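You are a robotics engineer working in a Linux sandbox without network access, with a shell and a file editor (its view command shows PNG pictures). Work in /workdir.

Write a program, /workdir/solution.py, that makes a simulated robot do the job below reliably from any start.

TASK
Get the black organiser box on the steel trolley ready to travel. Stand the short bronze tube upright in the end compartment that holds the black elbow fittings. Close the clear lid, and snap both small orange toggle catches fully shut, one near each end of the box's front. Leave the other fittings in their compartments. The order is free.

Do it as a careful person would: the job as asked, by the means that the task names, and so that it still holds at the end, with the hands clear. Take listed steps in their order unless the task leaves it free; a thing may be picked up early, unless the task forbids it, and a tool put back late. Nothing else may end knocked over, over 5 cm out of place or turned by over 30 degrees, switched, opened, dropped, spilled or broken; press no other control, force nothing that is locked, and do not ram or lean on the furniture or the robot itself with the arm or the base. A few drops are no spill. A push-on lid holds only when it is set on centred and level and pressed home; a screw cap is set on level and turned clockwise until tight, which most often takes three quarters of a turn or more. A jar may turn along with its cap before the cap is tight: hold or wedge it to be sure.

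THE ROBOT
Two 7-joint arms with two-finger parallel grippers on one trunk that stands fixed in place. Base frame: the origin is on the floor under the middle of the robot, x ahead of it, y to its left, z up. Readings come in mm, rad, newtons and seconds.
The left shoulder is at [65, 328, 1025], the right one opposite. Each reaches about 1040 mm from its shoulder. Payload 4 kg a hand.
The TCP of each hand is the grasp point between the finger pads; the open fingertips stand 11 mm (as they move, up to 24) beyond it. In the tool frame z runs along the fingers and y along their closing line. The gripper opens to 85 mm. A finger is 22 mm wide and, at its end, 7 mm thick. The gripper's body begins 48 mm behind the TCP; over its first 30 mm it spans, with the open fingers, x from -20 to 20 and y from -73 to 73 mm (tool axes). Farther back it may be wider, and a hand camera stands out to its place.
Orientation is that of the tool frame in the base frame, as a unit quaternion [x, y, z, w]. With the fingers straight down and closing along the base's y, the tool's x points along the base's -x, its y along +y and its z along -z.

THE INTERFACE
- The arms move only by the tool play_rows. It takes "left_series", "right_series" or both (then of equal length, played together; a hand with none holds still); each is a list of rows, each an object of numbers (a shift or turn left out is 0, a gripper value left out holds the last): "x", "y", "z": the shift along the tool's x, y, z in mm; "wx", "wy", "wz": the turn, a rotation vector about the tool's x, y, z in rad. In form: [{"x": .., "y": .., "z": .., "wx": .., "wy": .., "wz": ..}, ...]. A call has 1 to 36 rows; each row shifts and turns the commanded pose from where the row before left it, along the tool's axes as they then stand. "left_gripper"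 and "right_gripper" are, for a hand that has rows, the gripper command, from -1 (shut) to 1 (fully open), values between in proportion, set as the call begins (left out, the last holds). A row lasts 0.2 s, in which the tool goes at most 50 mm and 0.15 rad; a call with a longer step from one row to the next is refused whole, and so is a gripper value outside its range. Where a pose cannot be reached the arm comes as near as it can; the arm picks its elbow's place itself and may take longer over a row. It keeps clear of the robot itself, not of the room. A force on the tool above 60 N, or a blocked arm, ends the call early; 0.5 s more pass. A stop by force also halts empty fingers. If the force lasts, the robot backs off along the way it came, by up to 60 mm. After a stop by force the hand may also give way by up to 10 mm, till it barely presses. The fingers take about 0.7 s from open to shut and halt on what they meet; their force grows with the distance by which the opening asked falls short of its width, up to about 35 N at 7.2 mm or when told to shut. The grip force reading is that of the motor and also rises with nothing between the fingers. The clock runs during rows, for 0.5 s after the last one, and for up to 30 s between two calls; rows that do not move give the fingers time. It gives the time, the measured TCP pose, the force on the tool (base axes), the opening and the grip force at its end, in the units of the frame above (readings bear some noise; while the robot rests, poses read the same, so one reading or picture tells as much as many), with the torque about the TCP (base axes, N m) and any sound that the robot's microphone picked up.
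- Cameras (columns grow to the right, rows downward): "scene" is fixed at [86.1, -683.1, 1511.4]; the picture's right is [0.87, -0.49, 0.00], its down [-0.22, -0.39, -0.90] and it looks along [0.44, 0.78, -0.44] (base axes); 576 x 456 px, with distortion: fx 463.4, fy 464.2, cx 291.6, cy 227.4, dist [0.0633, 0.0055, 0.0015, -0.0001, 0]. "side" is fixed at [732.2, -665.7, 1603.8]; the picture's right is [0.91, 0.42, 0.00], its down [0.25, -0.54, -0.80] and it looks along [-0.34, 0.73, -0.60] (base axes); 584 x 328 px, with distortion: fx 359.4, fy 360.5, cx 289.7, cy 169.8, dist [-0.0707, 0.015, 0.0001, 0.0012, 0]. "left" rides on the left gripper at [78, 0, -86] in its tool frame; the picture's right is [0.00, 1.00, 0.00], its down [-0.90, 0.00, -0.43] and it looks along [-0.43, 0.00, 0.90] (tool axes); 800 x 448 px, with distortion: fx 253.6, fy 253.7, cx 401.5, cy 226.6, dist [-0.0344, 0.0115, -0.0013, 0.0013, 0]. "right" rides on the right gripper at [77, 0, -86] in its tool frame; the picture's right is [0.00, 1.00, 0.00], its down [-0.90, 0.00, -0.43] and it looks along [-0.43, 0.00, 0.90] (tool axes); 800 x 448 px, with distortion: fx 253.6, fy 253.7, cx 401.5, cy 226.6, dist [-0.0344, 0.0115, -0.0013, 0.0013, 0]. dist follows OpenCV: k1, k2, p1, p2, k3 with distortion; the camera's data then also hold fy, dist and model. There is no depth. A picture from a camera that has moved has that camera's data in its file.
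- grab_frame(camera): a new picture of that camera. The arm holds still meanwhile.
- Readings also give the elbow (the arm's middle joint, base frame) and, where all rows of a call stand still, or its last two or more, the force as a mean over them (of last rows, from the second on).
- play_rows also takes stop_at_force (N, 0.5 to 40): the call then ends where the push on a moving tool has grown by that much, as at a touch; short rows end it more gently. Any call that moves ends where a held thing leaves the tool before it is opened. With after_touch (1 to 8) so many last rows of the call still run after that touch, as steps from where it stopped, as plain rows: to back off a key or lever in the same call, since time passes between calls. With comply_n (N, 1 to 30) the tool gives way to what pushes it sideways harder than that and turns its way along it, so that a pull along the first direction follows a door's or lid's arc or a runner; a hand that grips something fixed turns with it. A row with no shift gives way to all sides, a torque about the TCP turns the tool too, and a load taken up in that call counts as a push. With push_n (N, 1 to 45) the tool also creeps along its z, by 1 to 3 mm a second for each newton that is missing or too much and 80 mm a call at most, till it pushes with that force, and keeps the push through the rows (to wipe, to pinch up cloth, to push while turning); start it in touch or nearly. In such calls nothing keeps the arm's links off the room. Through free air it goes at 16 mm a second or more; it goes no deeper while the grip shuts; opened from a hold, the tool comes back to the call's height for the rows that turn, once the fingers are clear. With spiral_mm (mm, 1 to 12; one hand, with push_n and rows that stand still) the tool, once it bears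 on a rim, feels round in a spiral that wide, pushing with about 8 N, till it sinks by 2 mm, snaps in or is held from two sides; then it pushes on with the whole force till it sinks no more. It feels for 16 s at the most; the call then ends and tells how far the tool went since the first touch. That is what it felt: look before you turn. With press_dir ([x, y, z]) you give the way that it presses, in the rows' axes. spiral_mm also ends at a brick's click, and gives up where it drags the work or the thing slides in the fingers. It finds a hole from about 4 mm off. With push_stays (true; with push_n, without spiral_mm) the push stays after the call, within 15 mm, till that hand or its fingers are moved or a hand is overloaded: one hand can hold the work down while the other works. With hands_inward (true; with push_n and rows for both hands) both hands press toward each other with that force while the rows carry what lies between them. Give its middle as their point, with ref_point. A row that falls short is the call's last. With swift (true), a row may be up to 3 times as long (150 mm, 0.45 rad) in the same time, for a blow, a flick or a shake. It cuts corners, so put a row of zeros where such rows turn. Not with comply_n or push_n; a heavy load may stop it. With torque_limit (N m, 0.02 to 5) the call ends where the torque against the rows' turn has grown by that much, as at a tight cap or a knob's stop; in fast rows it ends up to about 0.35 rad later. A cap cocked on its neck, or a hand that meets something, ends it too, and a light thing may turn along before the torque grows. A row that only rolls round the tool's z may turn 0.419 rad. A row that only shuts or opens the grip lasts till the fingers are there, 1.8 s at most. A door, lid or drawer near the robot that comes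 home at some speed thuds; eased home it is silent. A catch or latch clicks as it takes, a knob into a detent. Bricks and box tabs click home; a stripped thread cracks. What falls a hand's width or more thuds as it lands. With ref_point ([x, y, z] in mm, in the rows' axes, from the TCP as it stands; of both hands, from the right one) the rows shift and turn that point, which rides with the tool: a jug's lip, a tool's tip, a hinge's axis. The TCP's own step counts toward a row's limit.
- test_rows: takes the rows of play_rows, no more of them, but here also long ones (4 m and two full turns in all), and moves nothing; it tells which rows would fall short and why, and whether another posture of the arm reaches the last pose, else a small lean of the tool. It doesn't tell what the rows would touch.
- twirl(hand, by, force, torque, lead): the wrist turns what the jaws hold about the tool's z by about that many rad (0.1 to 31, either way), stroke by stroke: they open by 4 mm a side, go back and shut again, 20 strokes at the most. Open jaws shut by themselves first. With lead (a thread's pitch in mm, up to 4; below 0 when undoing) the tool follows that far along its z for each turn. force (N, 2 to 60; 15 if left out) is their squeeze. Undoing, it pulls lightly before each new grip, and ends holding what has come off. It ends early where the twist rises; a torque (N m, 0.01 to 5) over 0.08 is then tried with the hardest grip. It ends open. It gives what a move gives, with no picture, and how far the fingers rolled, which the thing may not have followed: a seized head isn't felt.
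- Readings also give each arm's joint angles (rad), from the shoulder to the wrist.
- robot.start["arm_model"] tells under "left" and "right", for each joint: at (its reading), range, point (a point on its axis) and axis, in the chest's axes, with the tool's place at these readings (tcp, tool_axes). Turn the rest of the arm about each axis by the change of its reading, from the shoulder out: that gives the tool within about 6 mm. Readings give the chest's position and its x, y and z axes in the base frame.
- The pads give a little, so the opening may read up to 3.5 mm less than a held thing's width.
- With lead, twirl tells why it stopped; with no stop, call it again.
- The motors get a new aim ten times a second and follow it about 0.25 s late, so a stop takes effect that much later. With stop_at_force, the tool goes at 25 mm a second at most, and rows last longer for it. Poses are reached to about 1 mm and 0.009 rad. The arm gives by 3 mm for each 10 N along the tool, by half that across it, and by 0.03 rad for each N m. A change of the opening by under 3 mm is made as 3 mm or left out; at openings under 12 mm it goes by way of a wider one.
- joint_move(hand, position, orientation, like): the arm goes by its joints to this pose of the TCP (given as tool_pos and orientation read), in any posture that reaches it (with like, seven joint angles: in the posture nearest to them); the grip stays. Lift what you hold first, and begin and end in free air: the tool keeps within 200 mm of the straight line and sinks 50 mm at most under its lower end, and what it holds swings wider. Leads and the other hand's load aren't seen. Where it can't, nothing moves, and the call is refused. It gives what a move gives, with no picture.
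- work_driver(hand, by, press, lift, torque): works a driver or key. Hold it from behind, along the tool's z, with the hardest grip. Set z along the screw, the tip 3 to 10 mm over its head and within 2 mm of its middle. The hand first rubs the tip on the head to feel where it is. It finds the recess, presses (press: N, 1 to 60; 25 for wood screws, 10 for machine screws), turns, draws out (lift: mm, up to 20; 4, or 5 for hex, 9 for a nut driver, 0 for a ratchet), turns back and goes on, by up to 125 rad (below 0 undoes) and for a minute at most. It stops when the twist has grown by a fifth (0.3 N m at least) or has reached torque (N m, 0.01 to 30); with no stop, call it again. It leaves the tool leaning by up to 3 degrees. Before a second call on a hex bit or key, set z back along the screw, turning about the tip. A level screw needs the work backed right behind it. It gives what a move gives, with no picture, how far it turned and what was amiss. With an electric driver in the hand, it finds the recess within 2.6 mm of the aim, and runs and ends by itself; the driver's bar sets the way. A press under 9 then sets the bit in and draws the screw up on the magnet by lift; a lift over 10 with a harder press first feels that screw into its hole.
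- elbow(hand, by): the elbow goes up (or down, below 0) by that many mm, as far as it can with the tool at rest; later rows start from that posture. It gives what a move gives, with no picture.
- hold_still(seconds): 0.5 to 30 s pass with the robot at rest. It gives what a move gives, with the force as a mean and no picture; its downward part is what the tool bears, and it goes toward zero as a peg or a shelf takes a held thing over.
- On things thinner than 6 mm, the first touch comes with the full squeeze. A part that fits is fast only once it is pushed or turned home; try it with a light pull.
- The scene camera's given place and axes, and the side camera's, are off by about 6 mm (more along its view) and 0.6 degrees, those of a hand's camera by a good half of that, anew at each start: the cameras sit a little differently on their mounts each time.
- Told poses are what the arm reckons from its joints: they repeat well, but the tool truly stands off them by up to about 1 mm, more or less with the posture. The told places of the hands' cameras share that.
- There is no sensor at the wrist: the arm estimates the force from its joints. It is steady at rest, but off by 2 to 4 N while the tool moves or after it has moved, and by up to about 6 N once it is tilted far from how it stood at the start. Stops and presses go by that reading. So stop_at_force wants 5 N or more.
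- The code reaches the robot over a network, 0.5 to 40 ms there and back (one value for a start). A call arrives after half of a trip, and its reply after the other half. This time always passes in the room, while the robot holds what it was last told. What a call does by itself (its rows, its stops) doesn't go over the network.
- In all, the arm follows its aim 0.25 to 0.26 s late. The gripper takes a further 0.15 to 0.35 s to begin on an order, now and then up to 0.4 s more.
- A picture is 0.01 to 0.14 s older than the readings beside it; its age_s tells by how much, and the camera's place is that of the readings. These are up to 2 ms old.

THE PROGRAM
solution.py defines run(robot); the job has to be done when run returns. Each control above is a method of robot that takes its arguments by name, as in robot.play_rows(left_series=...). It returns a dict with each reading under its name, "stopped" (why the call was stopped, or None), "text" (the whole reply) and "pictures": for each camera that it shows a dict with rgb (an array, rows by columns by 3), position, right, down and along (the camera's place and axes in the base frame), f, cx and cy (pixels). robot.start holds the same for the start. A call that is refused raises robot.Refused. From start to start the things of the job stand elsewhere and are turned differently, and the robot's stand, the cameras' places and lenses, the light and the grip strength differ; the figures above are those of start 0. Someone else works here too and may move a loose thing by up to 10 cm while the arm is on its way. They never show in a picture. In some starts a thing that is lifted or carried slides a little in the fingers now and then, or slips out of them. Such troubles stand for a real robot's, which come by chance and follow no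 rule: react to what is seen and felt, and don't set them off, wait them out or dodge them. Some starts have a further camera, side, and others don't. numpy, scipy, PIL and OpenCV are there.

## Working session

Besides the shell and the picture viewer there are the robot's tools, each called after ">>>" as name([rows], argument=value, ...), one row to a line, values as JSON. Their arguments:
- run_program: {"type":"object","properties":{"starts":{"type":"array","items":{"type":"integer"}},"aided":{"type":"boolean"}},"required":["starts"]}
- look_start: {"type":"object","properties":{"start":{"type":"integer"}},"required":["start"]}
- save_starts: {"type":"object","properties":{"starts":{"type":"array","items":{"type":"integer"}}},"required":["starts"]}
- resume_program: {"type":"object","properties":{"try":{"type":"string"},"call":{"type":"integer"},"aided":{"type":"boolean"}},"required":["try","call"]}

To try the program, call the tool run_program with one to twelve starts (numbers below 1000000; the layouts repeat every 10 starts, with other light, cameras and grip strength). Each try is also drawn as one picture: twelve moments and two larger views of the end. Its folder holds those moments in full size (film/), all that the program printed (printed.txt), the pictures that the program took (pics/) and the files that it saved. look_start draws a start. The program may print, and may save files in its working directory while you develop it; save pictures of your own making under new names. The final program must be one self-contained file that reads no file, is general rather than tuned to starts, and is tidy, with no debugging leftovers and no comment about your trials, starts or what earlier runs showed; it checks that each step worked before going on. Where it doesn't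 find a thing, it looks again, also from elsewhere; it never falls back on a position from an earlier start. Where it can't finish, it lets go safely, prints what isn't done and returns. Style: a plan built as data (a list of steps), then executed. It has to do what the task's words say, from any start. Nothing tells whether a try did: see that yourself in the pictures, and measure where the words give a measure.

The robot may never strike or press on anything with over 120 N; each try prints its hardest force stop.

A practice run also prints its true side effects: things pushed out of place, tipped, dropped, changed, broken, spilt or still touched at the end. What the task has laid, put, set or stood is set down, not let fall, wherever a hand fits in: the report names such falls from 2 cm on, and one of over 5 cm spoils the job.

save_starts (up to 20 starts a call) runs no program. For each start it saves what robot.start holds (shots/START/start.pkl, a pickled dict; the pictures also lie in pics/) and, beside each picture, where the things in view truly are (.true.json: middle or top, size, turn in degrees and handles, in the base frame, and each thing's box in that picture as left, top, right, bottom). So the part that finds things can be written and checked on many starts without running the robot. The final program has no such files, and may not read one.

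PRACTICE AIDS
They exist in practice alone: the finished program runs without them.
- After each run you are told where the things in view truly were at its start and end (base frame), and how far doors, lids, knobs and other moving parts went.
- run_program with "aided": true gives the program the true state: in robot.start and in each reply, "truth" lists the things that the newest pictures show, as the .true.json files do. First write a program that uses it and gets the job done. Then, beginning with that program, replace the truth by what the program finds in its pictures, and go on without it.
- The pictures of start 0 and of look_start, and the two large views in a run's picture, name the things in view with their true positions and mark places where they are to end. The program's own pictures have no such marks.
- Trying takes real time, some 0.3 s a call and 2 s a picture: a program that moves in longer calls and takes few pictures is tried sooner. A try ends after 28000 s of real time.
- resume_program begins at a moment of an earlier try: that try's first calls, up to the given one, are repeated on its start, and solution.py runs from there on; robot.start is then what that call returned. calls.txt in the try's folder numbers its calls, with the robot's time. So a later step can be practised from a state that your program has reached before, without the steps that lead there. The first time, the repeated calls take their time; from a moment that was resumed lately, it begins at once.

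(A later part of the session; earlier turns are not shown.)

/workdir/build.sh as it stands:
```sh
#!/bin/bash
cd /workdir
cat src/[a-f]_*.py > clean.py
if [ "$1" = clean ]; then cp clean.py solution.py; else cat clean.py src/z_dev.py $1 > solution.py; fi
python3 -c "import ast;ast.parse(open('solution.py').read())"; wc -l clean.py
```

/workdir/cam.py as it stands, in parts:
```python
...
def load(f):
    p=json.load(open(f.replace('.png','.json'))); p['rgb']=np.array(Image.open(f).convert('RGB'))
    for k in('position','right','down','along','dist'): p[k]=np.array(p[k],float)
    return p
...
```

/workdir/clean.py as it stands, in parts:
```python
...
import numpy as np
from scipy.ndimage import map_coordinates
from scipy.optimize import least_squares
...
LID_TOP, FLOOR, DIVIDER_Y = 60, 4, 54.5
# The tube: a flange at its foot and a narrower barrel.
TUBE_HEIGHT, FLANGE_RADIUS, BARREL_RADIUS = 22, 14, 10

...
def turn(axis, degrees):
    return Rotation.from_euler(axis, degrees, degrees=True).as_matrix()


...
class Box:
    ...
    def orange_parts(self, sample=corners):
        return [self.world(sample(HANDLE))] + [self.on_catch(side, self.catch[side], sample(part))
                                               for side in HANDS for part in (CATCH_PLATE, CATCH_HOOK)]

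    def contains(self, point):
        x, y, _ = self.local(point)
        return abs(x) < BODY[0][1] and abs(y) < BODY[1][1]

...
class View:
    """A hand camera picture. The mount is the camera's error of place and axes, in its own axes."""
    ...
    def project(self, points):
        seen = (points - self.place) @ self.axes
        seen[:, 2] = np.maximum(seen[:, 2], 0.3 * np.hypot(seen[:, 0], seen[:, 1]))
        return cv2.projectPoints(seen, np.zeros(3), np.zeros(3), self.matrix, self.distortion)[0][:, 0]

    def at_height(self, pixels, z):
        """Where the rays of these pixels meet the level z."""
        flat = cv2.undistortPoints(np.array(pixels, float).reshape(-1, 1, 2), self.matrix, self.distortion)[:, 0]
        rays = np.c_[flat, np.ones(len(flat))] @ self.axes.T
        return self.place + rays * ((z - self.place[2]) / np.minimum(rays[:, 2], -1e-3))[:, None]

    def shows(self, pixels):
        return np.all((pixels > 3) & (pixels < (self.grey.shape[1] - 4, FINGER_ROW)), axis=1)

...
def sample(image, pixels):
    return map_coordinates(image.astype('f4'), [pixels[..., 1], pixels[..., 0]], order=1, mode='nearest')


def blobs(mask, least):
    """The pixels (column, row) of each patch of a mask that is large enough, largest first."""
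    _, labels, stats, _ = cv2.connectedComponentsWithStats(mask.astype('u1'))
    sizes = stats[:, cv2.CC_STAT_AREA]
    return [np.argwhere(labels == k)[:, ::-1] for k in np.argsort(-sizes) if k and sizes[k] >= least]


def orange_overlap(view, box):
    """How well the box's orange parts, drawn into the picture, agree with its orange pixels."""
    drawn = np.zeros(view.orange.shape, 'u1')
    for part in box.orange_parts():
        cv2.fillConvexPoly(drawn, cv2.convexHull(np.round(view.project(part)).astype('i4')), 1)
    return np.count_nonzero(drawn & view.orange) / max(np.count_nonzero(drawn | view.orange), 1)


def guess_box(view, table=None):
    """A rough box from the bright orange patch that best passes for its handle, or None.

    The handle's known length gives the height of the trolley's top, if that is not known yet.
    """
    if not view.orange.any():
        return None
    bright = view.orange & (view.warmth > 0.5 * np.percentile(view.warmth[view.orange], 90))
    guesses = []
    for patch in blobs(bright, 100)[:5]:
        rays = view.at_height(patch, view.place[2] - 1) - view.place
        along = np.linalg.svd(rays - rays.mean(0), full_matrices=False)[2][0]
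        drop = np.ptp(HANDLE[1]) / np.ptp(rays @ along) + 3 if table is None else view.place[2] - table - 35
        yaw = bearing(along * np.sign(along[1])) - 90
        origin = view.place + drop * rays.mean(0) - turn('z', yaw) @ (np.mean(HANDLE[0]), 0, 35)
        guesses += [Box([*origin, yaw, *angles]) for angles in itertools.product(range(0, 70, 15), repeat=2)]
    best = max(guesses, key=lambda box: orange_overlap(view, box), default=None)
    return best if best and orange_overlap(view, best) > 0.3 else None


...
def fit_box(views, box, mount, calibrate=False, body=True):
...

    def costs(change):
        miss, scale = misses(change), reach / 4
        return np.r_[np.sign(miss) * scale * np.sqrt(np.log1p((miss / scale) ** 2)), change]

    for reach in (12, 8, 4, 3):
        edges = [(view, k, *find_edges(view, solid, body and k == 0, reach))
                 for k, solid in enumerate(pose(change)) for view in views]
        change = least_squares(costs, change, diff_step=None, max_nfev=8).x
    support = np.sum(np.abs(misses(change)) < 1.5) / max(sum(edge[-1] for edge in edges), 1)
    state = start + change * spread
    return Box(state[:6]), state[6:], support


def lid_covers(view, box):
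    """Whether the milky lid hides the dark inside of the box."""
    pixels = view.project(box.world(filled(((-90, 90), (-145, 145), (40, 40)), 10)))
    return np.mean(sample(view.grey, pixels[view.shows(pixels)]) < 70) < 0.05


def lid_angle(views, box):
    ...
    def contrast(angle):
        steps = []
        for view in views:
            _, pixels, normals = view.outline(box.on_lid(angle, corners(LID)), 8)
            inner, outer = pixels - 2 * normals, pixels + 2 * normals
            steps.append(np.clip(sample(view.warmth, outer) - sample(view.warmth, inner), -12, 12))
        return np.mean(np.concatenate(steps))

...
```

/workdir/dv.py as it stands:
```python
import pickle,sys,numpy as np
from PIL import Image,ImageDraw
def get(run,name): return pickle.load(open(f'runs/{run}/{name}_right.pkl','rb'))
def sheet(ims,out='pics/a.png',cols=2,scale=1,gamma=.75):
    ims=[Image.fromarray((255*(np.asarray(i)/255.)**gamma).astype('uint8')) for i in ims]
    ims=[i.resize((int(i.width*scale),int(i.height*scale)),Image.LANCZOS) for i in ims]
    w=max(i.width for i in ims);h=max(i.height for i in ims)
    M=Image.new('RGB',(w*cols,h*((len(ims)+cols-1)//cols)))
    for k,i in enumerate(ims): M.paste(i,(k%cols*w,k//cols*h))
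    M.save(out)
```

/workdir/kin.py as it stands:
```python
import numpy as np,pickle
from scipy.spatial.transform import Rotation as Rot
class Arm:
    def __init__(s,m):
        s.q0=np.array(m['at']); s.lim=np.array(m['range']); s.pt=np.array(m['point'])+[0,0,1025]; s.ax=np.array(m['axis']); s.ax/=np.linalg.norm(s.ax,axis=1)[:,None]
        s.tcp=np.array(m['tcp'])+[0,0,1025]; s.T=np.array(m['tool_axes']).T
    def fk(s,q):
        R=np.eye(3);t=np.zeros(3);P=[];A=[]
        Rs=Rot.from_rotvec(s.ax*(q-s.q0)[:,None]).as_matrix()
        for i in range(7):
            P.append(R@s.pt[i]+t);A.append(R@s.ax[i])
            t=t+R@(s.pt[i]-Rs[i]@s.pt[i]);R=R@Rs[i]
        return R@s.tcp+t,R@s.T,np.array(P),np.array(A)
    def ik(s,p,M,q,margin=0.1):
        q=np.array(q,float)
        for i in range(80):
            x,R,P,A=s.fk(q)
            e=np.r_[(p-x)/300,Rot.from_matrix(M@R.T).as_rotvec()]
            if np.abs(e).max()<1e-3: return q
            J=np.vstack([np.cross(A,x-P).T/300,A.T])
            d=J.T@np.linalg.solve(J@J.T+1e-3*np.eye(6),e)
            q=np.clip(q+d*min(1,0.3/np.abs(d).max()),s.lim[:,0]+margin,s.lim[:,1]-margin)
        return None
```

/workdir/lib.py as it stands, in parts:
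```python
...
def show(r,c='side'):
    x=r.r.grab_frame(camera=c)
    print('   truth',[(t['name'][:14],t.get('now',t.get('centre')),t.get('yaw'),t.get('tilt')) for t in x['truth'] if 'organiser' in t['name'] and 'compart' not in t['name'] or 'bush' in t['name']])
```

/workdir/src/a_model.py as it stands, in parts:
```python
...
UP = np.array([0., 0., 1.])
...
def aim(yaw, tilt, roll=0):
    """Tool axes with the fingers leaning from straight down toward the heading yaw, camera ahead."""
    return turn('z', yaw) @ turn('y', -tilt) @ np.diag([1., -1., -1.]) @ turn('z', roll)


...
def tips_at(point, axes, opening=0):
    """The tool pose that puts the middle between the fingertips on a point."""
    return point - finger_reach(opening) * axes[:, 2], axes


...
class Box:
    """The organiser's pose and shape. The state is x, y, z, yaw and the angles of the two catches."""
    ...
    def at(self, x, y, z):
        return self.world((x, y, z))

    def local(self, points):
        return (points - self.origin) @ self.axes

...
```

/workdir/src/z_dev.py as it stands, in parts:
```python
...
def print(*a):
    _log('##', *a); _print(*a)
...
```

View /workdir/pics/a.png

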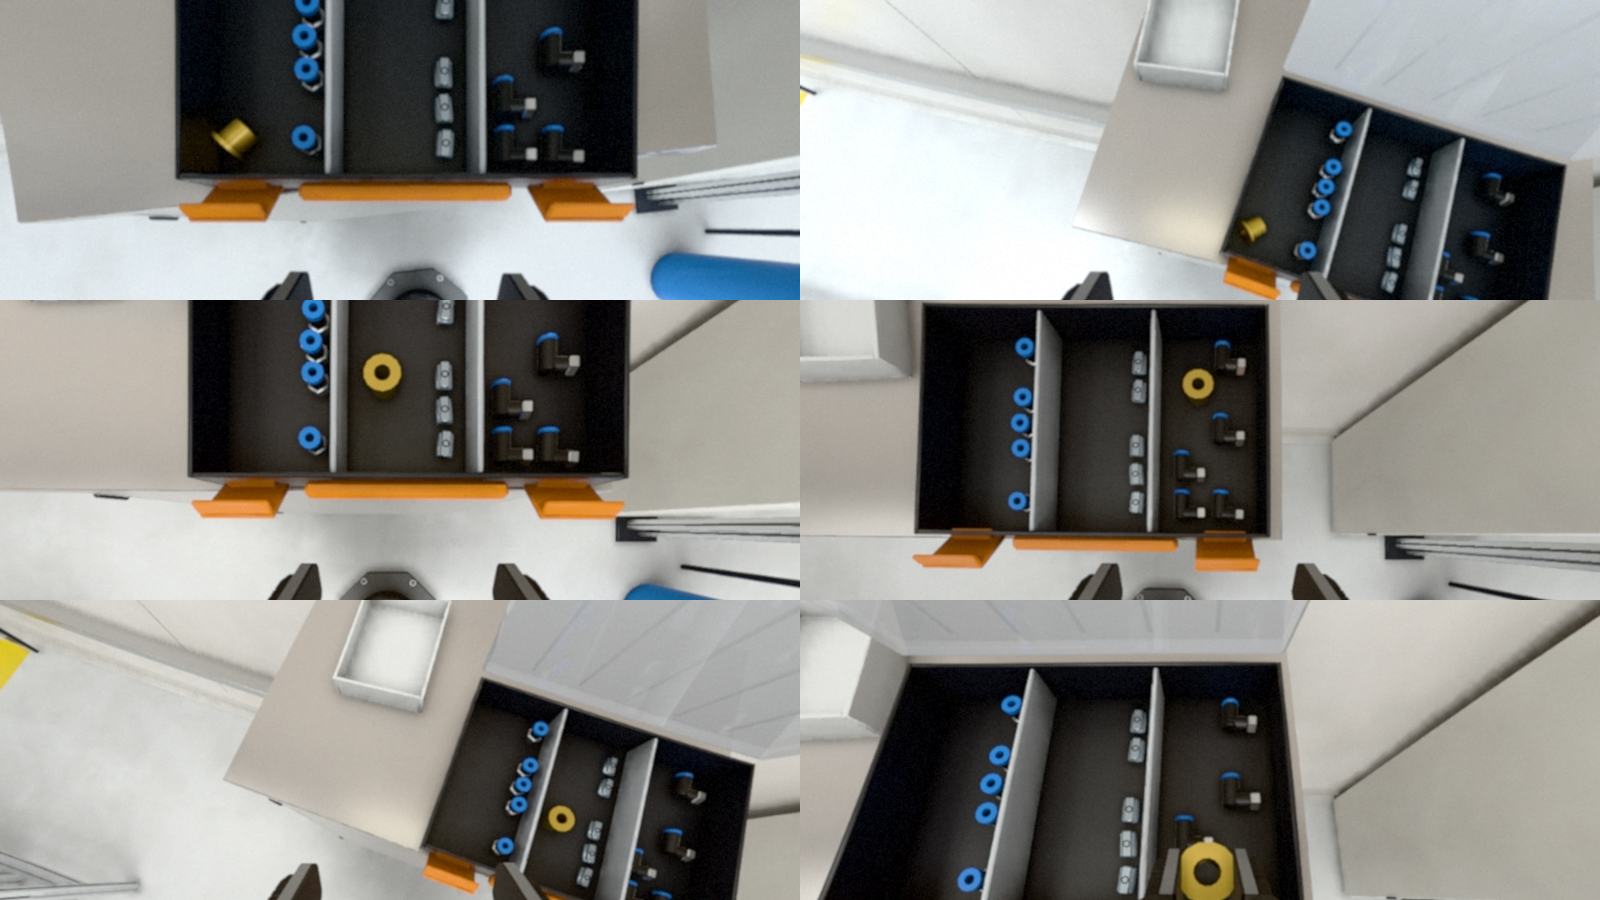

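```bash
cd /workdir; python3 - <<'E'
import pickle,json,glob,numpy as np
from kin import Arm
exec(open('src/a_model.py').read())
s=pickle.load(open('shots/0/start.pkl','rb'))
for h in ('left','right'): print(h,np.round(s['arm_model'][h]['range'],2).tolist())
A={1:Arm(s['arm_model']['left']),-1:Arm(s['arm_model']['right'])}
for k in range(10):
    T={}
    for f in glob.glob(f'shots/{k}/pics/*.true.json'):
        d=json.load(open(f)); d=d if isinstance(d,list) else d.get('things',d)
        for t in d: T[t['name']]=t
    b=T['organiser box']; B=Box([b['centre'][0]+7,b['centre'][1],920,b['yaw'],0,0])
    print(k,b['centre'],b['yaw'],[(n,np.round(B.local(np.array(t.get('centre',t.get('top'))))).tolist(),t.get('size'),t.get('yaw')) for n,t in T.items() if 'organ' not in n and 'fitting' not in n and 'nut' not in n])
    for side in (1,-1):
        out=[]
        for tilt in (20,28,36,44):
            ax=aim(B.yaw,tilt); p=B.at(112.5+12,side*125,60+40)+21*ax[:,2]+11*ax[:,0]
            q=A[side].ik(*tips_at(p,ax),[0,0,0,1.7,0,1.1,0])
            out.append(None if q is None else round(q[3],2))
        print('   ',side,out)
E
```

```text
left [[-3.05, 3.05], [-2.2, 2.2], [-3.05, 3.05], [0.03, 2.53], [-3.05, 3.05], [-2.04, 2.04], [-3.05, 3.05]]
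right [[-3.05, 3.05], [-2.2, 2.2], [-3.05, 3.05], [0.03, 2.53], [-3.05, 3.05], [-2.04, 2.04], [-3.05, 3.05]]
0 [579.0, -120.0, 942.0] 0.0 [('bronze bush', [9.0, 355.0, 11.0], [30.0, 26.0, 22.0], 154.0)]
    1 [np.float64(0.57), np.float64(0.87), np.float64(1.09), np.float64(1.28)]
    -1 [np.float64(1.08), np.float64(1.3), np.float64(1.49), np.float64(1.66)]Traceback (most recent call last):
  File "<stdin>", line 12, in <module>
KeyError: 'organiser box'
```

View /workdir/start0/pics/000_scene.png

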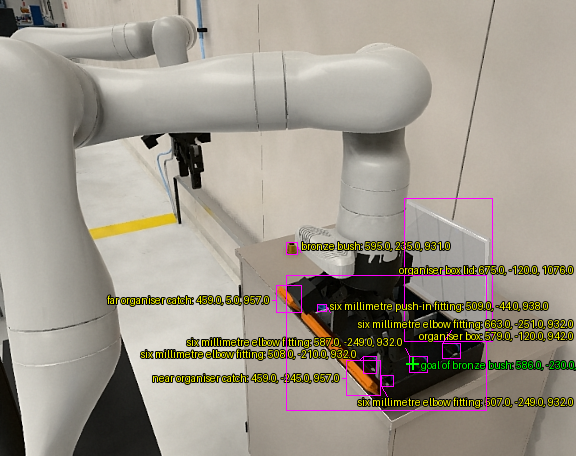

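```bash
cd /workdir; python3 - <<'E'
import pickle,json,glob,numpy as np
from kin import Arm
exec(open('src/a_model.py').read())
s=pickle.load(open('shots/0/start.pkl','rb'))
A={1:Arm(s['arm_model']['left']),-1:Arm(s['arm_model']['right'])}
L={}
for k in range(10):
    T={}
    for f in sorted(glob.glob(f'runs/*_start{k}/*.pkl')):
        try: d=pickle.load(open(f,'rb'))
        except Exception: continue
        tr=d[1] if isinstance(d,tuple) and len(d)>1 else None
        if isinstance(tr,list):
            for t in tr: T.setdefault(t['name'],t)
    if 'organiser box' not in T: print(k,'none');continue
    b=T['organiser box']; B=Box([b['centre'][0]+7,b['centre'][1],920,b['yaw'],0,0])
    L[k]=(B.state,T['bronze bush']['centre'])
    print(k,b['centre'],b['yaw'],[(n,np.round(B.local(np.array(t.get('centre',t.get('top'))))).tolist(),t.get('size'),t.get('yaw')) for n,t in T.items() if 'organ' not in n and 'fitting' not in n and 'nut' not in n])
    for side in (1,-1):
        out=[]
        for tilt in (20,28,36,44):
            ax=aim(B.yaw,tilt); p=B.at(112.5+12,side*125,60+40)+21*ax[:,2]+11*ax[:,0]
            q=A[side].ik(*tips_at(p,ax),[0,0,0,1.7,0,1.1,0])
            out.append(None if q is None else float(round(q[3],2)))
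        print('   ',side,out)
pickle.dump(L,open('layouts.pkl','wb'))
E
```

```text
0 [579.0, -120.0, 942.0] 0.0 [('bronze bush', [9.0, 355.0, 11.0], [30.0, 26.0, 22.0], 154.0), ('parts tray', [140.0, 290.0, 15.0], [160.0, 120.0, 30.0], -175.0)]
    1 [0.57, 0.87, 1.09, 1.28]
    -1 [1.08, 1.3, 1.49, 1.66]
1 [566.0, 10.0, 942.0] -6.0 [('bronze bush', [41.0, -98.0, 67.0], [30.0, 26.0, 22.0], 120.0), ('parts tray', [167.0, 300.0, 15.0], [160.0, 120.0, 30.0], -175.0)]
    1 [0.94, 1.17, 1.37, 1.55]
    -1 [1.04, 1.24, 1.42, 1.58]
2 [590.0, -70.0, 942.0] 0.0 [('bronze bush', [41.0, -99.0, 70.0], [30.0, 26.0, 22.0], 94.0), ('parts tray', [140.0, 290.0, 15.0], [160.0, 120.0, 30.0], -175.0)]
    1 [0.69, 0.96, 1.18, 1.36]
    -1 [0.98, 1.21, 1.4, 1.58]
3 [577.0, -70.0, 942.0] 0.0 [('bronze bush', [-16.0, 275.0, 11.0], [30.0, 26.0, 22.0], -116.0), ('parts tray', [140.0, 290.0, 15.0], [160.0, 120.0, 30.0], -175.0)]
    1 [0.77, 1.02, 1.23, 1.4]
    -1 [1.04, 1.26, 1.45, 1.62]
4 [582.0, -34.0, 942.0] -2.0 [('bronze bush', [39.0, -99.0, 68.0], [30.0, 26.0, 22.0], 174.0), ('parts tray', [170.0, 322.0, 15.0], [160.0, 120.0, 30.0], -175.0)]
    1 [0.81, 1.06, 1.27, 1.45]
    -1 [0.99, 1.21, 1.4, 1.57]
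5 [646.0, -129.0, 942.0] 5.0 [('bronze bush', [44.0, -94.0, 70.0], [30.0, 26.0, 22.0], -21.0), ('parts tray', [150.0, 377.0, 15.0], [160.0, 120.0, 30.0], -175.0)]
    1 [None, 0.45, 0.79, 1.01]
    -1 [0.62, 0.94, 1.18, 1.38]
6 [563.0, -70.0, 942.0] 0.0 [('bronze bush', [-77.0, 368.0, 11.0], [30.0, 26.0, 22.0], -159.0), ('parts tray', [140.0, 290.0, 15.0], [160.0, 120.0, 30.0], -175.0)]
    1 [0.85, 1.08, 1.28, 1.45]
    -1 [1.11, 1.32, 1.5, 1.67]
7 [638.0, -132.0, 942.0] -1.0 [('bronze bush', [-133.0, 260.0, 11.0], [30.0, 26.0, 22.0], -158.0), ('parts tray', [118.0, 386.0, 15.0], [160.0, 120.0, 30.0], -175.0)]
    1 [None, 0.39, 0.77, 1.01]
    -1 [0.78, 1.05, 1.27, 1.46]
8 [623.0, -44.0, 942.0] 0.0 [('bronze bush', [-46.0, 247.0, 11.0], [30.0, 26.0, 22.0], -152.0), ('parts tray', [140.0, 290.0, 15.0], [160.0, 120.0, 30.0], -175.0)]
    1 [0.52, 0.85, 1.09, 1.29]
    -1 [0.75, 1.02, 1.24, 1.43]
9 [604.0, -155.0, 942.0] -6.0 [('bronze bush', [43.0, -99.0, 69.0], [30.0, 26.0, 22.0], 57.0), ('parts tray', [131.0, 278.0, 15.0], [160.0, 120.0, 30.0], -175.0)]
    1 [None, 0.48, 0.82, 1.06]
    -1 [1.05, 1.27, 1.46, 1.63]
```

```bash
cd /workdir; python3 - <<'E'
import pickle,json,glob,numpy as np
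from kin import Arm
exec(open('src/a_model.py').read())
s=pickle.load(open('shots/0/start.pkl','rb'))
A={1:Arm(s['arm_model']['left']),-1:Arm(s['arm_model']['right'])}
L=pickle.load(open('layouts.pkl','rb'))
def reach(side,p,yaw,tilt):
    # continuous from ready
    q=A[side].ik(np.array([380.,335*side,1130]),aim(0,20),[0,0,0,1.7,0,1.1,0])
    p0=np.array([380.,335*side,1130])
    for s in np.linspace(0,1,12)[1:]:
        ax=aim(yaw*s,20+(tilt-20)*s)
        q=A[side].ik(p0+(tips_at(p+75*UP,ax)[0]-p0)*s,ax,q,0.05)
        if q is None: return False
    return A[side].ik(tips_at(p+10*UP,ax)[0],ax,q,0.05) is not None
for k in (1,5):
    B=Box(L[k][0]); p=B.at(-35,240,0); print(k,p.round())
    for side in (1,-1):
        print(' side',side,' yaws -180..180 step 15')
        for tilt in (60,45,30,15,0,-15,-30):
            print('  %4d'%tilt,''.join('#' if reach(side,p,y,tilt) else '.' for y in range(-180,181,15)))
E
```

```text
1 [563. 252. 920.]
 side 1  yaws -180..180 step 15
    60 .....######..######......
    45 ....################.....
    30 ...##################....
    15 #########################
     0 #########################
   -15 #########################
   -30 #########......##########
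 side -1  yaws -180..180 step 15
    60 ...........#########.....
    45 ...........#########.....
    30 ............#######......
    15 .........................
     0 .........................
   -15 .........................
   -30 ...####.................#
5 [597. 107. 920.]
 side 1  yaws -180..180 step 15
    60 ....#############........
    45 ....##############.......
    30 ...################......
    15 .####################....
     0 ########################.
   -15 #########....############
   -30 #######........##########
 side -1  yaws -180..180 step 15
    60 ..........###########....
    45 ..........###########....
    30 ..........###########....
    15 ..........##########.....
     0 .........................
   -15 ...#####..............###
   -30 ..#######.............###
```

```bash
cd /workdir; cp -r src src_v1; cat > src/c_tube.py <<'E'
Tube = namedtuple('Tube', 'middle axis')  # the axis points from the flange to the barrel's end

# The tube rests on its flange, on its head, or on its side with the flange's end raised.
RESTING_AXES = [UP, -UP] + [turn('z', yaw) @ turn('y', 100) @ UP for yaw in range(0, 360, 10)]


def tube_parts(tube):
    """Points on the rims of the flange and on those of the barrel."""
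    around = np.radians(np.arange(0, 360, 15))
    ring = np.c_[np.cos(around), np.sin(around)] @ np.linalg.svd(tube.axis[None])[2][1:]
    base = tube.middle - TUBE_HEIGHT / 2 * tube.axis
    return [np.vstack([base + level * tube.axis + radius * ring for level in (0, length)])
            for radius, length in ((FLANGE_RADIUS, FLANGE_HEIGHT), (BARREL_RADIUS, TUBE_HEIGHT))]


def foot_of(tube):
    """The point under the tube's middle on the level that it rests on."""
    return np.r_[tube.middle[:2], np.vstack(tube_parts(tube))[:, 2].min()]


def off_upright(axis):
    return np.degrees(np.arccos(np.clip(axis[2], -1, 1)))


def centroid(mask):
    moments = cv2.moments(mask)
    return np.array([moments['m10'], moments['m01']]) / max(moments['m00'], 1)


def fit_tube(view, box, patch, axis):
    """Place a tube with this axis so that it covers the patch; also gives how well it does."""
    level = box.origin[2] - foot_of(Tube(np.zeros(3), axis))[2]
    level += FLOOR * box.contains(view.at_height(centroid(patch), level)[0])
    seen = view.at_height(centroid(patch), level)[0]
    tube = Tube(seen, axis)
    for _ in range(2):
        drawn = view.draw(tube_parts(tube))
        tube = Tube(tube.middle + seen - view.at_height(centroid(drawn), level)[0], axis)
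    return tube, overlap(drawn, patch)


def tube_patch(view, box):
    """A mask of the bronze patch near the box that is most like the tube in size and shape, or None."""
    whole = cv2.morphologyEx(view.bronze.astype('u1'), cv2.MORPH_CLOSE, np.ones((5, 5), 'u1'))
    best, likeness = None, 0.35
    for pixels in blobs(whole, 50)[:8]:
        patch = np.zeros_like(whole)
        warmth = view.warmth[pixels[:, 1], pixels[:, 0]]
        patch[pixels[:, 1], pixels[:, 0]] = warmth > 0.4 * np.percentile(warmth, 90)
        patch = binary_fill_holes(patch).astype('u1')
        if pixels.min() > 0 and pixels[:, 0].max() < whole.shape[1] - 1 and patch.any():
            tube, match = fit_tube(view, box, patch, UP)
            if match > likeness and np.linalg.norm(tube.middle - box.origin) < 650:
                best, likeness = patch, match
    return best


def see_tube(views, box, axes=(UP,)):
    """The tube where the last view shows it, with that one of the axes which suits all views best; or None."""
    patches = [tube_patch(view, box) for view in views]
    if any(patch is None for patch in patches):
        return None
    fits = [[fit_tube(view, box, patch, axis) for view, patch in zip(views, patches)] for axis in axes]
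    return max(fits, key=lambda fit: sum(match for _, match in fit))[-1][0]


E
python3 - <<'E'
import re
def sub(f,a,b):
    s=open(f).read(); assert s.count(a)==1,(f,a,s.count(a)); open(f,'w').write(s.replace(a,b))
sub('src/a_model.py','from scipy.ndimage import map_coordinates','from scipy.ndimage import binary_fill_holes, map_coordinates')
sub('src/a_model.py','TUBE_HEIGHT, FLANGE_RADIUS, BARREL_RADIUS = 22, 14, 10','TUBE_HEIGHT, FLANGE_HEIGHT, FLANGE_RADIUS, BARREL_RADIUS = 22, 3, 14, 10')
sub('src/b_vision.py','''    def shows(self, pixels):''','''    def draw(self, solids):
        """A mask of where these convex solids would show."""
        mask = np.zeros(self.grey.shape, 'u1')
        for solid in solids:
            cv2.fillConvexPoly(mask, cv2.convexHull(np.round(16 * self.project(solid)).astype('i4')), 1, shift=4)
        return mask

    def shows(self, pixels):''')
sub('src/b_vision.py','''def orange_overlap(view, box):
    """How well the box's orange parts, drawn into the picture, agree with its orange pixels."""
    drawn = np.zeros(view.orange.shape, 'u1')
    for part in box.orange_parts():
        cv2.fillConvexPoly(drawn, cv2.convexHull(np.round(view.project(part)).astype('i4')), 1)
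    return np.count_nonzero(drawn & view.orange) / max(np.count_nonzero(drawn | view.orange), 1)
''','''def overlap(mask, other):
    return np.count_nonzero(mask & other) / max(np.count_nonzero(mask | other), 1)
''')
sub('src/b_vision.py','''    best = max(guesses, key=lambda box: orange_overlap(view, box), default=None)
    return best if best and orange_overlap(view, best) > 0.3 else None''','''    matches = [overlap(view.draw(box.orange_parts()), view.orange) for box in guesses]
    return guesses[np.argmax(matches)] if max(matches, default=0) > 0.3 else None''')
sub('src/b_vision.py','change, diff_step=None, max_nfev=8','change, max_nfev=8')
sub('src/b_vision.py','''    return np.mean(sample(view.grey, pixels[view.shows(pixels)]) < 70) < 0.05''','''    dark = sample(view.grey, pixels[view.shows(pixels)]) < 70
    return np.sum(dark) < 0.05 * len(dark)''')
sub('src/b_vision.py','''        return np.mean(np.concatenate(steps))''','''        return np.sum(np.concatenate(steps)) / max(sum(map(len, steps)), 1)''')
E
./build.sh
cat > t8.py <<'E'
import pickle,glob,sys,re,numpy as np,time
exec(open('clean.py').read())
np.set_printoptions(precision=1,suppress=True,linewidth=200)
for run in sys.argv[1:]:
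    log=open(f'runs/{run}/log.txt').read()
    m=re.search(r'> fit_box \[([^\]]*)\] \[([^\]]*)\]',log)
    box=Box([float(x) for x in m[1].split()]); mount=np.array([float(x) for x in m[2].split()])
    for f in sorted(glob.glob(f'runs/{run}/p*.pkl'))[:36]:
        pic,truth,who,op=pickle.load(open(f,'rb'))
        if not any(w in who for w in ('inspect','pick','find_tube','tube_stands')): continue
        v=View(pic,mount); p=tube_patch(v,box)
        b=[x for x in truth or [] if 'bush' in x['name']]
        if p is None: print(f,who,'none',b); continue
        t0=time.time()
        fits=[fit_tube(v,box,p,a) for a in RESTING_AXES]
        s=np.array([x[1] for x in fits]); k=2+s[2:].argmax()
        best=fits[s.argmax()][0]
        print(f[5:],who[:14].ljust(14),'up %.2f inv %.2f ly %.2f @%d'%(s[0],s[1],s[k],(k-2)*10),b and (b[0]['tilt'],best.middle-b[0]['centre']),p.sum(),round(time.time()-t0,2))
E
python3 t8.py 009_start1 009_start3 009_start2 009_start6 009_start8 009_start9 008_start0
```

```text
856 clean.py
009_start1/p023.pkl find_tube<stan up 0.95 inv 0.88 ly 0.78 @20 (0, array([ 0.4,  0.5, -2.7])) 436 0.07
009_start1/p026.pkl inspect_tube<s up 0.98 inv 0.89 ly 0.82 @20 (0, array([ 0.6,  0.9, -2.7])) 787 0.06
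009_start1/p031.pkl pick_tube<stan up 0.95 inv 0.83 ly 0.77 @210 (0, array([ 0.6,  0.5, -2.7])) 1641 0.06
009_start1/p034.pkl pick_tube<stan up 0.94 inv 0.79 ly 0.77 @120 (0, array([ 0.5,  0.2, -2.7])) 2464 0.06
009_start1/p053.pkl find_tube<stan up 0.67 inv 0.62 ly 0.74 @130 (100, array([ 0.9, -1.4, -1.3])) 328 0.07
009_start1/p056.pkl inspect_tube<s up 0.68 inv 0.65 ly 0.77 @130 (100, array([ 1.5, -0.5, -1.3])) 556 0.06
009_start1/p061.pkl pick_tube<stan up 0.76 inv 0.64 ly 0.78 @320 (100, array([ 0.7, -1.5, -1.3])) 1248 0.07
009_start1/p079.pkl find_tube<stan up 0.67 inv 0.62 ly 0.74 @140 (100, array([ 1. , -1.7, -1.3])) 326 0.07
009_start1/p082.pkl inspect_tube<s up 0.67 inv 0.64 ly 0.77 @130 (100, array([ 1.8, -0.8, -1.3])) 544 0.08
009_start1/p087.pkl pick_tube<stan up 0.76 inv 0.64 ly 0.78 @320 (100, array([ 0.9, -1.2, -1.3])) 1251 0.07
009_start1/p105.pkl find_tube<stan up 0.67 inv 0.63 ly 0.74 @140 (100, array([ 1. , -1.5, -1.3])) 332 0.06
009_start1/p108.pkl inspect_tube<s up 0.67 inv 0.64 ly 0.77 @120 (100, array([ 2. , -0.6, -1.4])) 546 0.06
009_start1/p113.pkl pick_tube<stan up 0.75 inv 0.63 ly 0.77 @140 (100, array([ 0.3, -0.8, -1.3])) 1240 0.06
009_start1/p131.pkl find_tube<stan up 0.66 inv 0.61 ly 0.72 @130 (100, array([ 1.4, -1.6, -1.3])) 325 0.06
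009_start1/p134.pkl inspect_tube<s up 0.68 inv 0.65 ly 0.78 @130 (100, array([ 1.7, -1. , -1.3])) 547 0.07
009_start1/p139.pkl pick_tube<stan up 0.75 inv 0.63 ly 0.78 @320 (100, array([ 0.9, -1.4, -1.3])) 1255 0.06
009_start3/p023.pkl find_tube<stan up 0.90 inv 0.84 ly 0.84 @30 (0, array([-0. ,  0.1, -2.3])) 419 0.07
009_start3/p026.pkl inspect_tube<s up 0.96 inv 0.88 ly 0.81 @30 (0, array([ 0.8,  0.3, -2.3])) 706 0.06
009_start3/p031.pkl pick_tube<stan up 0.98 inv 0.81 ly 0.77 @260 (0, array([ 1.1, -0.1, -2.3])) 1439 0.06
009_start3/p034.pkl pick_tube<stan up 0.96 inv 0.79 ly 0.77 @150 (0, array([ 1. , -0.1, -2.3])) 2121 0.06
009_start3/p053.pkl find_tube<stan up 0.76 inv 0.80 ly 0.82 @0 (180, array([ 7.7, -3.9, -0.9])) 574 0.06
009_start3/p056.pkl inspect_tube<s up 0.81 inv 0.86 ly 0.79 @40 (180, array([ 1.9,  0.3, -2.3])) 909 0.06
009_start3/p061.pkl pick_tube<stan up 0.68 inv 0.86 ly 0.69 @100 (180, array([ 1.4,  0.5, -2.3])) 2078 0.06
009_start3/p064.pkl pick_tube<stan up 0.64 inv 0.85 ly 0.68 @50 (180, array([ 1.3,  0.8, -2.3])) 3138 0.06
009_start3/p078.pkl look_into<tube up 0.79 inv 0.83 ly 0.81 @50 (180, array([ 3.5,  0.7, -2.3])) 780 0.06
009_start2/p023.pkl find_tube<stan up 0.93 inv 0.78 ly 0.90 @60 (0, array([-1.5, -2.9, -1. ])) 435 0.06
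009_start2/p026.pkl inspect_tube<s up 0.98 inv 0.89 ly 0.82 @30 (0, array([-2. , -0.7, -1. ])) 706 0.07
009_start2/p031.pkl pick_tube<stan up 0.98 inv 0.79 ly 0.78 @210 (0, array([-2.1, -0.3, -1. ])) 1344 0.06
009_start2/p034.pkl pick_tube<stan up 0.98 inv 0.77 ly 0.77 @180 (0, array([-2. , -0.3, -1. ])) 1960 0.07
009_start2/p048.pkl look_into<tube up 0.92 inv 0.86 ly 0.90 @0 (0, array([-1.3, -0.4, -1. ])) 794 0.07
009_start6/p023.pkl find_tube<stan up 0.93 inv 0.80 ly 0.89 @80 (0, array([ 0.3,  2.4, -2.7])) 484 0.07
009_start6/p026.pkl inspect_tube<s up 0.97 inv 0.90 ly 0.82 @30 (0, array([-0.1,  2.9, -2.7])) 743 0.07
009_start6/p031.pkl pick_tube<stan up 0.95 inv 0.83 ly 0.77 @240 (0, array([ 0.4,  2.1, -2.7])) 1509 0.06
009_start6/p034.pkl pick_tube<stan up 0.93 inv 0.81 ly 0.76 @90 (0, array([-0.1,  1.9, -2.7])) 2295 0.06
009_start6/p048.pkl look_into<tube up 0.91 inv 0.86 ly 0.91 @10 (0, array([ 1.8,  2.7, -2.7])) 842 0.07
009_start8/p023.pkl find_tube<stan up 0.97 inv 0.90 ly 0.82 @40 (0, array([0.9, 0.9, 0.1])) 425 0.07
009_start8/p026.pkl inspect_tube<s up 0.99 inv 0.91 ly 0.81 @30 (0, array([0.7, 0.6, 0.1])) 723 0.07
runs/009_start8/p031.pkl pick_tube<stand_tube none [{'name': 'bronze bush', 'centre': [499.0, 184.0, 931.0], 'size': [30.0, 26.0, 22.0], 'yaw': -162.0, 'tilt': 0, 'foot_top_z': [920.0, 942.0]}]
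009_start8/p047.pkl find_tube<stan up 0.93 inv 0.81 ly 0.77 @310 (0, array([1.1, 0.9, 0.1])) 410 0.07
009_start8/p050.pkl inspect_tube<s up 0.99 inv 0.90 ly 0.81 @30 (0, array([0.8, 0.7, 0.1])) 705 0.07
009_start8/p055.pkl pick_tube<stan up 0.96 inv 0.84 ly 0.77 @270 (0, array([0.8, 0.6, 0.1])) 1420 0.06
009_start8/p058.pkl pick_tube<stan up 0.93 inv 0.82 ly 0.76 @60 (0, array([0.8, 0.5, 0.1])) 2122 0.06
009_start8/p072.pkl look_into<tube up 0.92 inv 0.86 ly 0.91 @10 (0, array([1. , 0.9, 0.1])) 778 0.07
009_start9/p023.pkl find_tube<stan up 0.92 inv 0.82 ly 0.86 @30 (0, array([-1.1,  1. , -2.5])) 427 0.07
009_start9/p026.pkl inspect_tube<s up 0.98 inv 0.90 ly 0.81 @20 (0, array([-0. ,  1. , -2.5])) 721 0.07
009_start9/p031.pkl pick_tube<stan up 0.98 inv 0.82 ly 0.77 @140 (0, array([-0.5,  1.3, -2.5])) 1460 0.06
009_start9/p034.pkl pick_tube<stan up 0.95 inv 0.80 ly 0.76 @160 (0, array([-0.5,  1.3, -2.5])) 2114 0.07
009_start9/p048.pkl look_into<tube up 0.90 inv 0.84 ly 0.91 @0 (0, array([-0.5,  1. , -1.1])) 840 0.06
008_start0/p023.pkl find_tube<stan up 0.92 inv 0.80 ly 0.90 @50 (0, array([ 2.8, -0.2, -0.8])) 462 0.06
008_start0/p026.pkl inspect_tube<s up 0.98 inv 0.91 ly 0.83 @30 (0, array([ 3.4,  1.1, -0.8])) 773 0.06
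008_start0/p031.pkl pick_tube<stan up 0.95 inv 0.83 ly 0.76 @260 (0, array([ 2.8,  0.6, -0.8])) 1599 0.06
008_start0/p034.pkl pick_tube<stan up 0.92 inv 0.81 ly 0.76 @150 (0, array([ 2.9,  0.6, -0.8])) 2401 0.06
008_start0/p050.pkl find_tube<stan up 0.92 inv 0.78 ly 0.91 @50 (0, array([ 2. , -0.1, -0.8])) 467 0.06
008_start0/p053.pkl inspect_tube<s up 0.99 inv 0.89 ly 0.84 @30 (0, array([ 3. ,  0.5, -0.8])) 767 0.06
008_start0/p058.pkl pick_tube<stan up 0.95 inv 0.84 ly 0.77 @270 (0, array([ 3. ,  0.7, -0.8])) 1582 0.08
008_start0/p061.pkl pick_tube<stan up 0.93 inv 0.81 ly 0.76 @150 (0, array([ 2.8,  1. , -0.8])) 2385 0.08
008_start0/p077.pkl find_tube<stan up 0.94 inv 0.82 ly 0.91 @50 (0, array([ 2.4,  0.1, -0.8])) 474 0.06
008_start0/p080.pkl inspect_tube<s up 0.98 inv 0.90 ly 0.82 @20 (0, array([ 3.3,  0.8, -0.8])) 765 0.07
008_start0/p085.pkl pick_tube<stan up 0.96 inv 0.83 ly 0.78 @210 (0, array([ 2.8,  0.6, -0.8])) 1582 0.06
008_start0/p088.pkl pick_tube<stan up 0.93 inv 0.81 ly 0.77 @140 (0, array([ 2.8,  1. , -0.8])) 2386 0.06
008_start0/p104.pkl find_tube<stan up 0.93 inv 0.80 ly 0.91 @50 (0, array([ 2.3,  0. , -0.8])) 471 0.07
008_start0/p107.pkl inspect_tube<s up 0.98 inv 0.91 ly 0.83 @30 (0, array([ 3.1,  0.9, -0.8])) 774 0.07
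008_start0/p112.pkl pick_tube<stan up 0.96 inv 0.83 ly 0.76 @140 (0, array([ 2.7,  0.9, -0.8])) 1591 0.07
008_start0/p115.pkl pick_tube<stan up 0.93 inv 0.81 ly 0.76 @140 (0, array([ 2.6,  1. , -0.8])) 2383 0.07
```

```bash
cd /workdir; cat > v3.py <<'E'
import pickle,glob,sys,re,numpy as np,time
from dv import sheet
exec(open('clean.py').read())
ims=[]
for a in sys.argv[1:]:
    run,n=a.split(':')
    log=open(f'runs/{run}/log.txt').read()
    m=re.search(r'> fit_box \[([^\]]*)\] \[([^\]]*)\]',log)
    box=Box([float(x) for x in m[1].split()]); mount=np.array([float(x) for x in m[2].split()])
    pic,truth,who,op=pickle.load(open(f'runs/{run}/p{int(n):03d}.pkl','rb'))
    v=View(pic,mount); p=tube_patch(v,box)
    t=see_tube([v],box,RESTING_AXES)
    c=centroid(p).astype(int); s=40;k=4
    cr=lambda im,i=cv2.INTER_NEAREST: cv2.resize(cv2.copyMakeBorder(im,s,s,s,s,0)[c[1]:c[1]+2*s,c[0]:c[0]+2*s],None,fx=k,fy=k,interpolation=i)
    im=cr(pic['rgb'],cv2.INTER_CUBIC).copy()
    for mk,col in ((p,(255,0,0)),(v.draw(tube_parts(t)),(0,255,255)),(v.bronze.astype('u1'),(255,0,255))):
        cv2.drawContours(im,cv2.findContours(cr(mk),cv2.RETR_LIST,cv2.CHAIN_APPROX_NONE)[0],-1,col,1)
    ims.append(im)
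sheet(ims,cols=5,gamma=.6)
E
python3 v3.py 009_start1:{53,56,61,26,31} 009_start3:{53,56,61,64,78}
```

```text
(no output)
```

View /workdir/pics/a.png

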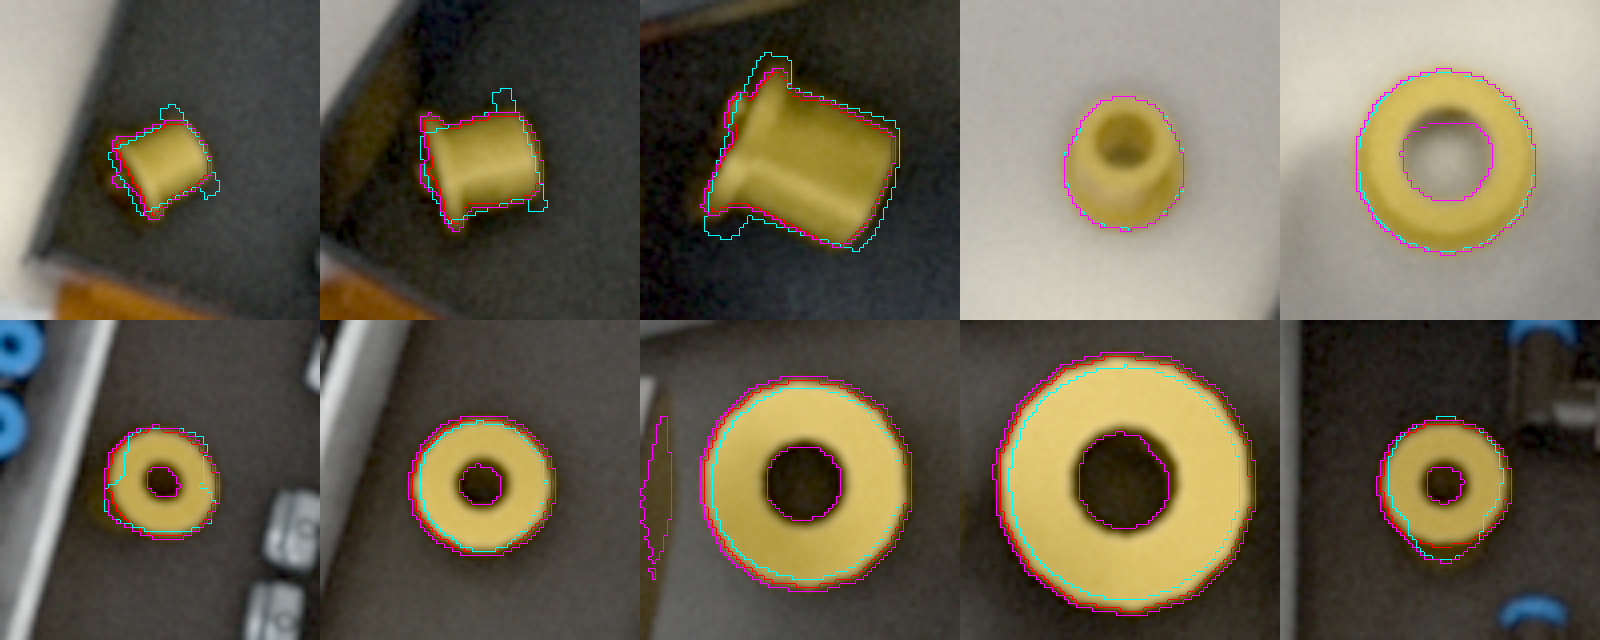

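```bash
cd /workdir; cat > v4.py <<'E'
import pickle,glob,sys,re,numpy as np,time
from dv import sheet
exec(open('clean.py').read())
ims=[];ims2=[]
for a in sys.argv[1:]:
    run,n=a.split(':')
    log=open(f'runs/{run}/log.txt').read()
    m=re.search(r'> fit_box \[([^\]]*)\] \[([^\]]*)\]',log)
    box=Box([float(x) for x in m[1].split()]); mount=np.array([float(x) for x in m[2].split()])
    pic,truth,who,op=pickle.load(open(f'runs/{run}/p{int(n):03d}.pkl','rb'))
    v=View(pic,mount); p=tube_patch(v,box)
    c=centroid(p).astype(int); s=40;k=4
    cr=lambda im,i=cv2.INTER_NEAREST: cv2.resize(cv2.copyMakeBorder(im,s,s,s,s,0)[c[1]:c[1]+2*s,c[0]:c[0]+2*s],None,fx=k,fy=k,interpolation=i)
    p90=np.percentile(v.warmth[p>0],90); print(a,p90)
    w=np.clip(v.warmth/p90,0,1)
    ims.append(cr(cv2.applyColorMap((np.floor(w*10)*25).astype('u1'),cv2.COLORMAP_TURBO)[...,::-1].copy()))
    sat=np.clip(v.warmth/(v.grey+15)/1.5,0,1)
    ims2.append(cr(cv2.applyColorMap((np.floor(sat*10)*25).astype('u1'),cv2.COLORMAP_TURBO)[...,::-1].copy()))
sheet(ims+ims2,cols=len(ims),gamma=1,scale=.7)
E
python3 v4.py 009_start1:{53,56,61,26} 009_start3:{53,78} 009_start9:48
```

```text
009_start1:53 114.68921
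009_start1:56 121.34331
009_start1:61 100.61591
009_start1:26 115.43064
009_start3:53 128.94778
009_start3:78 151.69946
009_start9:48 137.24442
```

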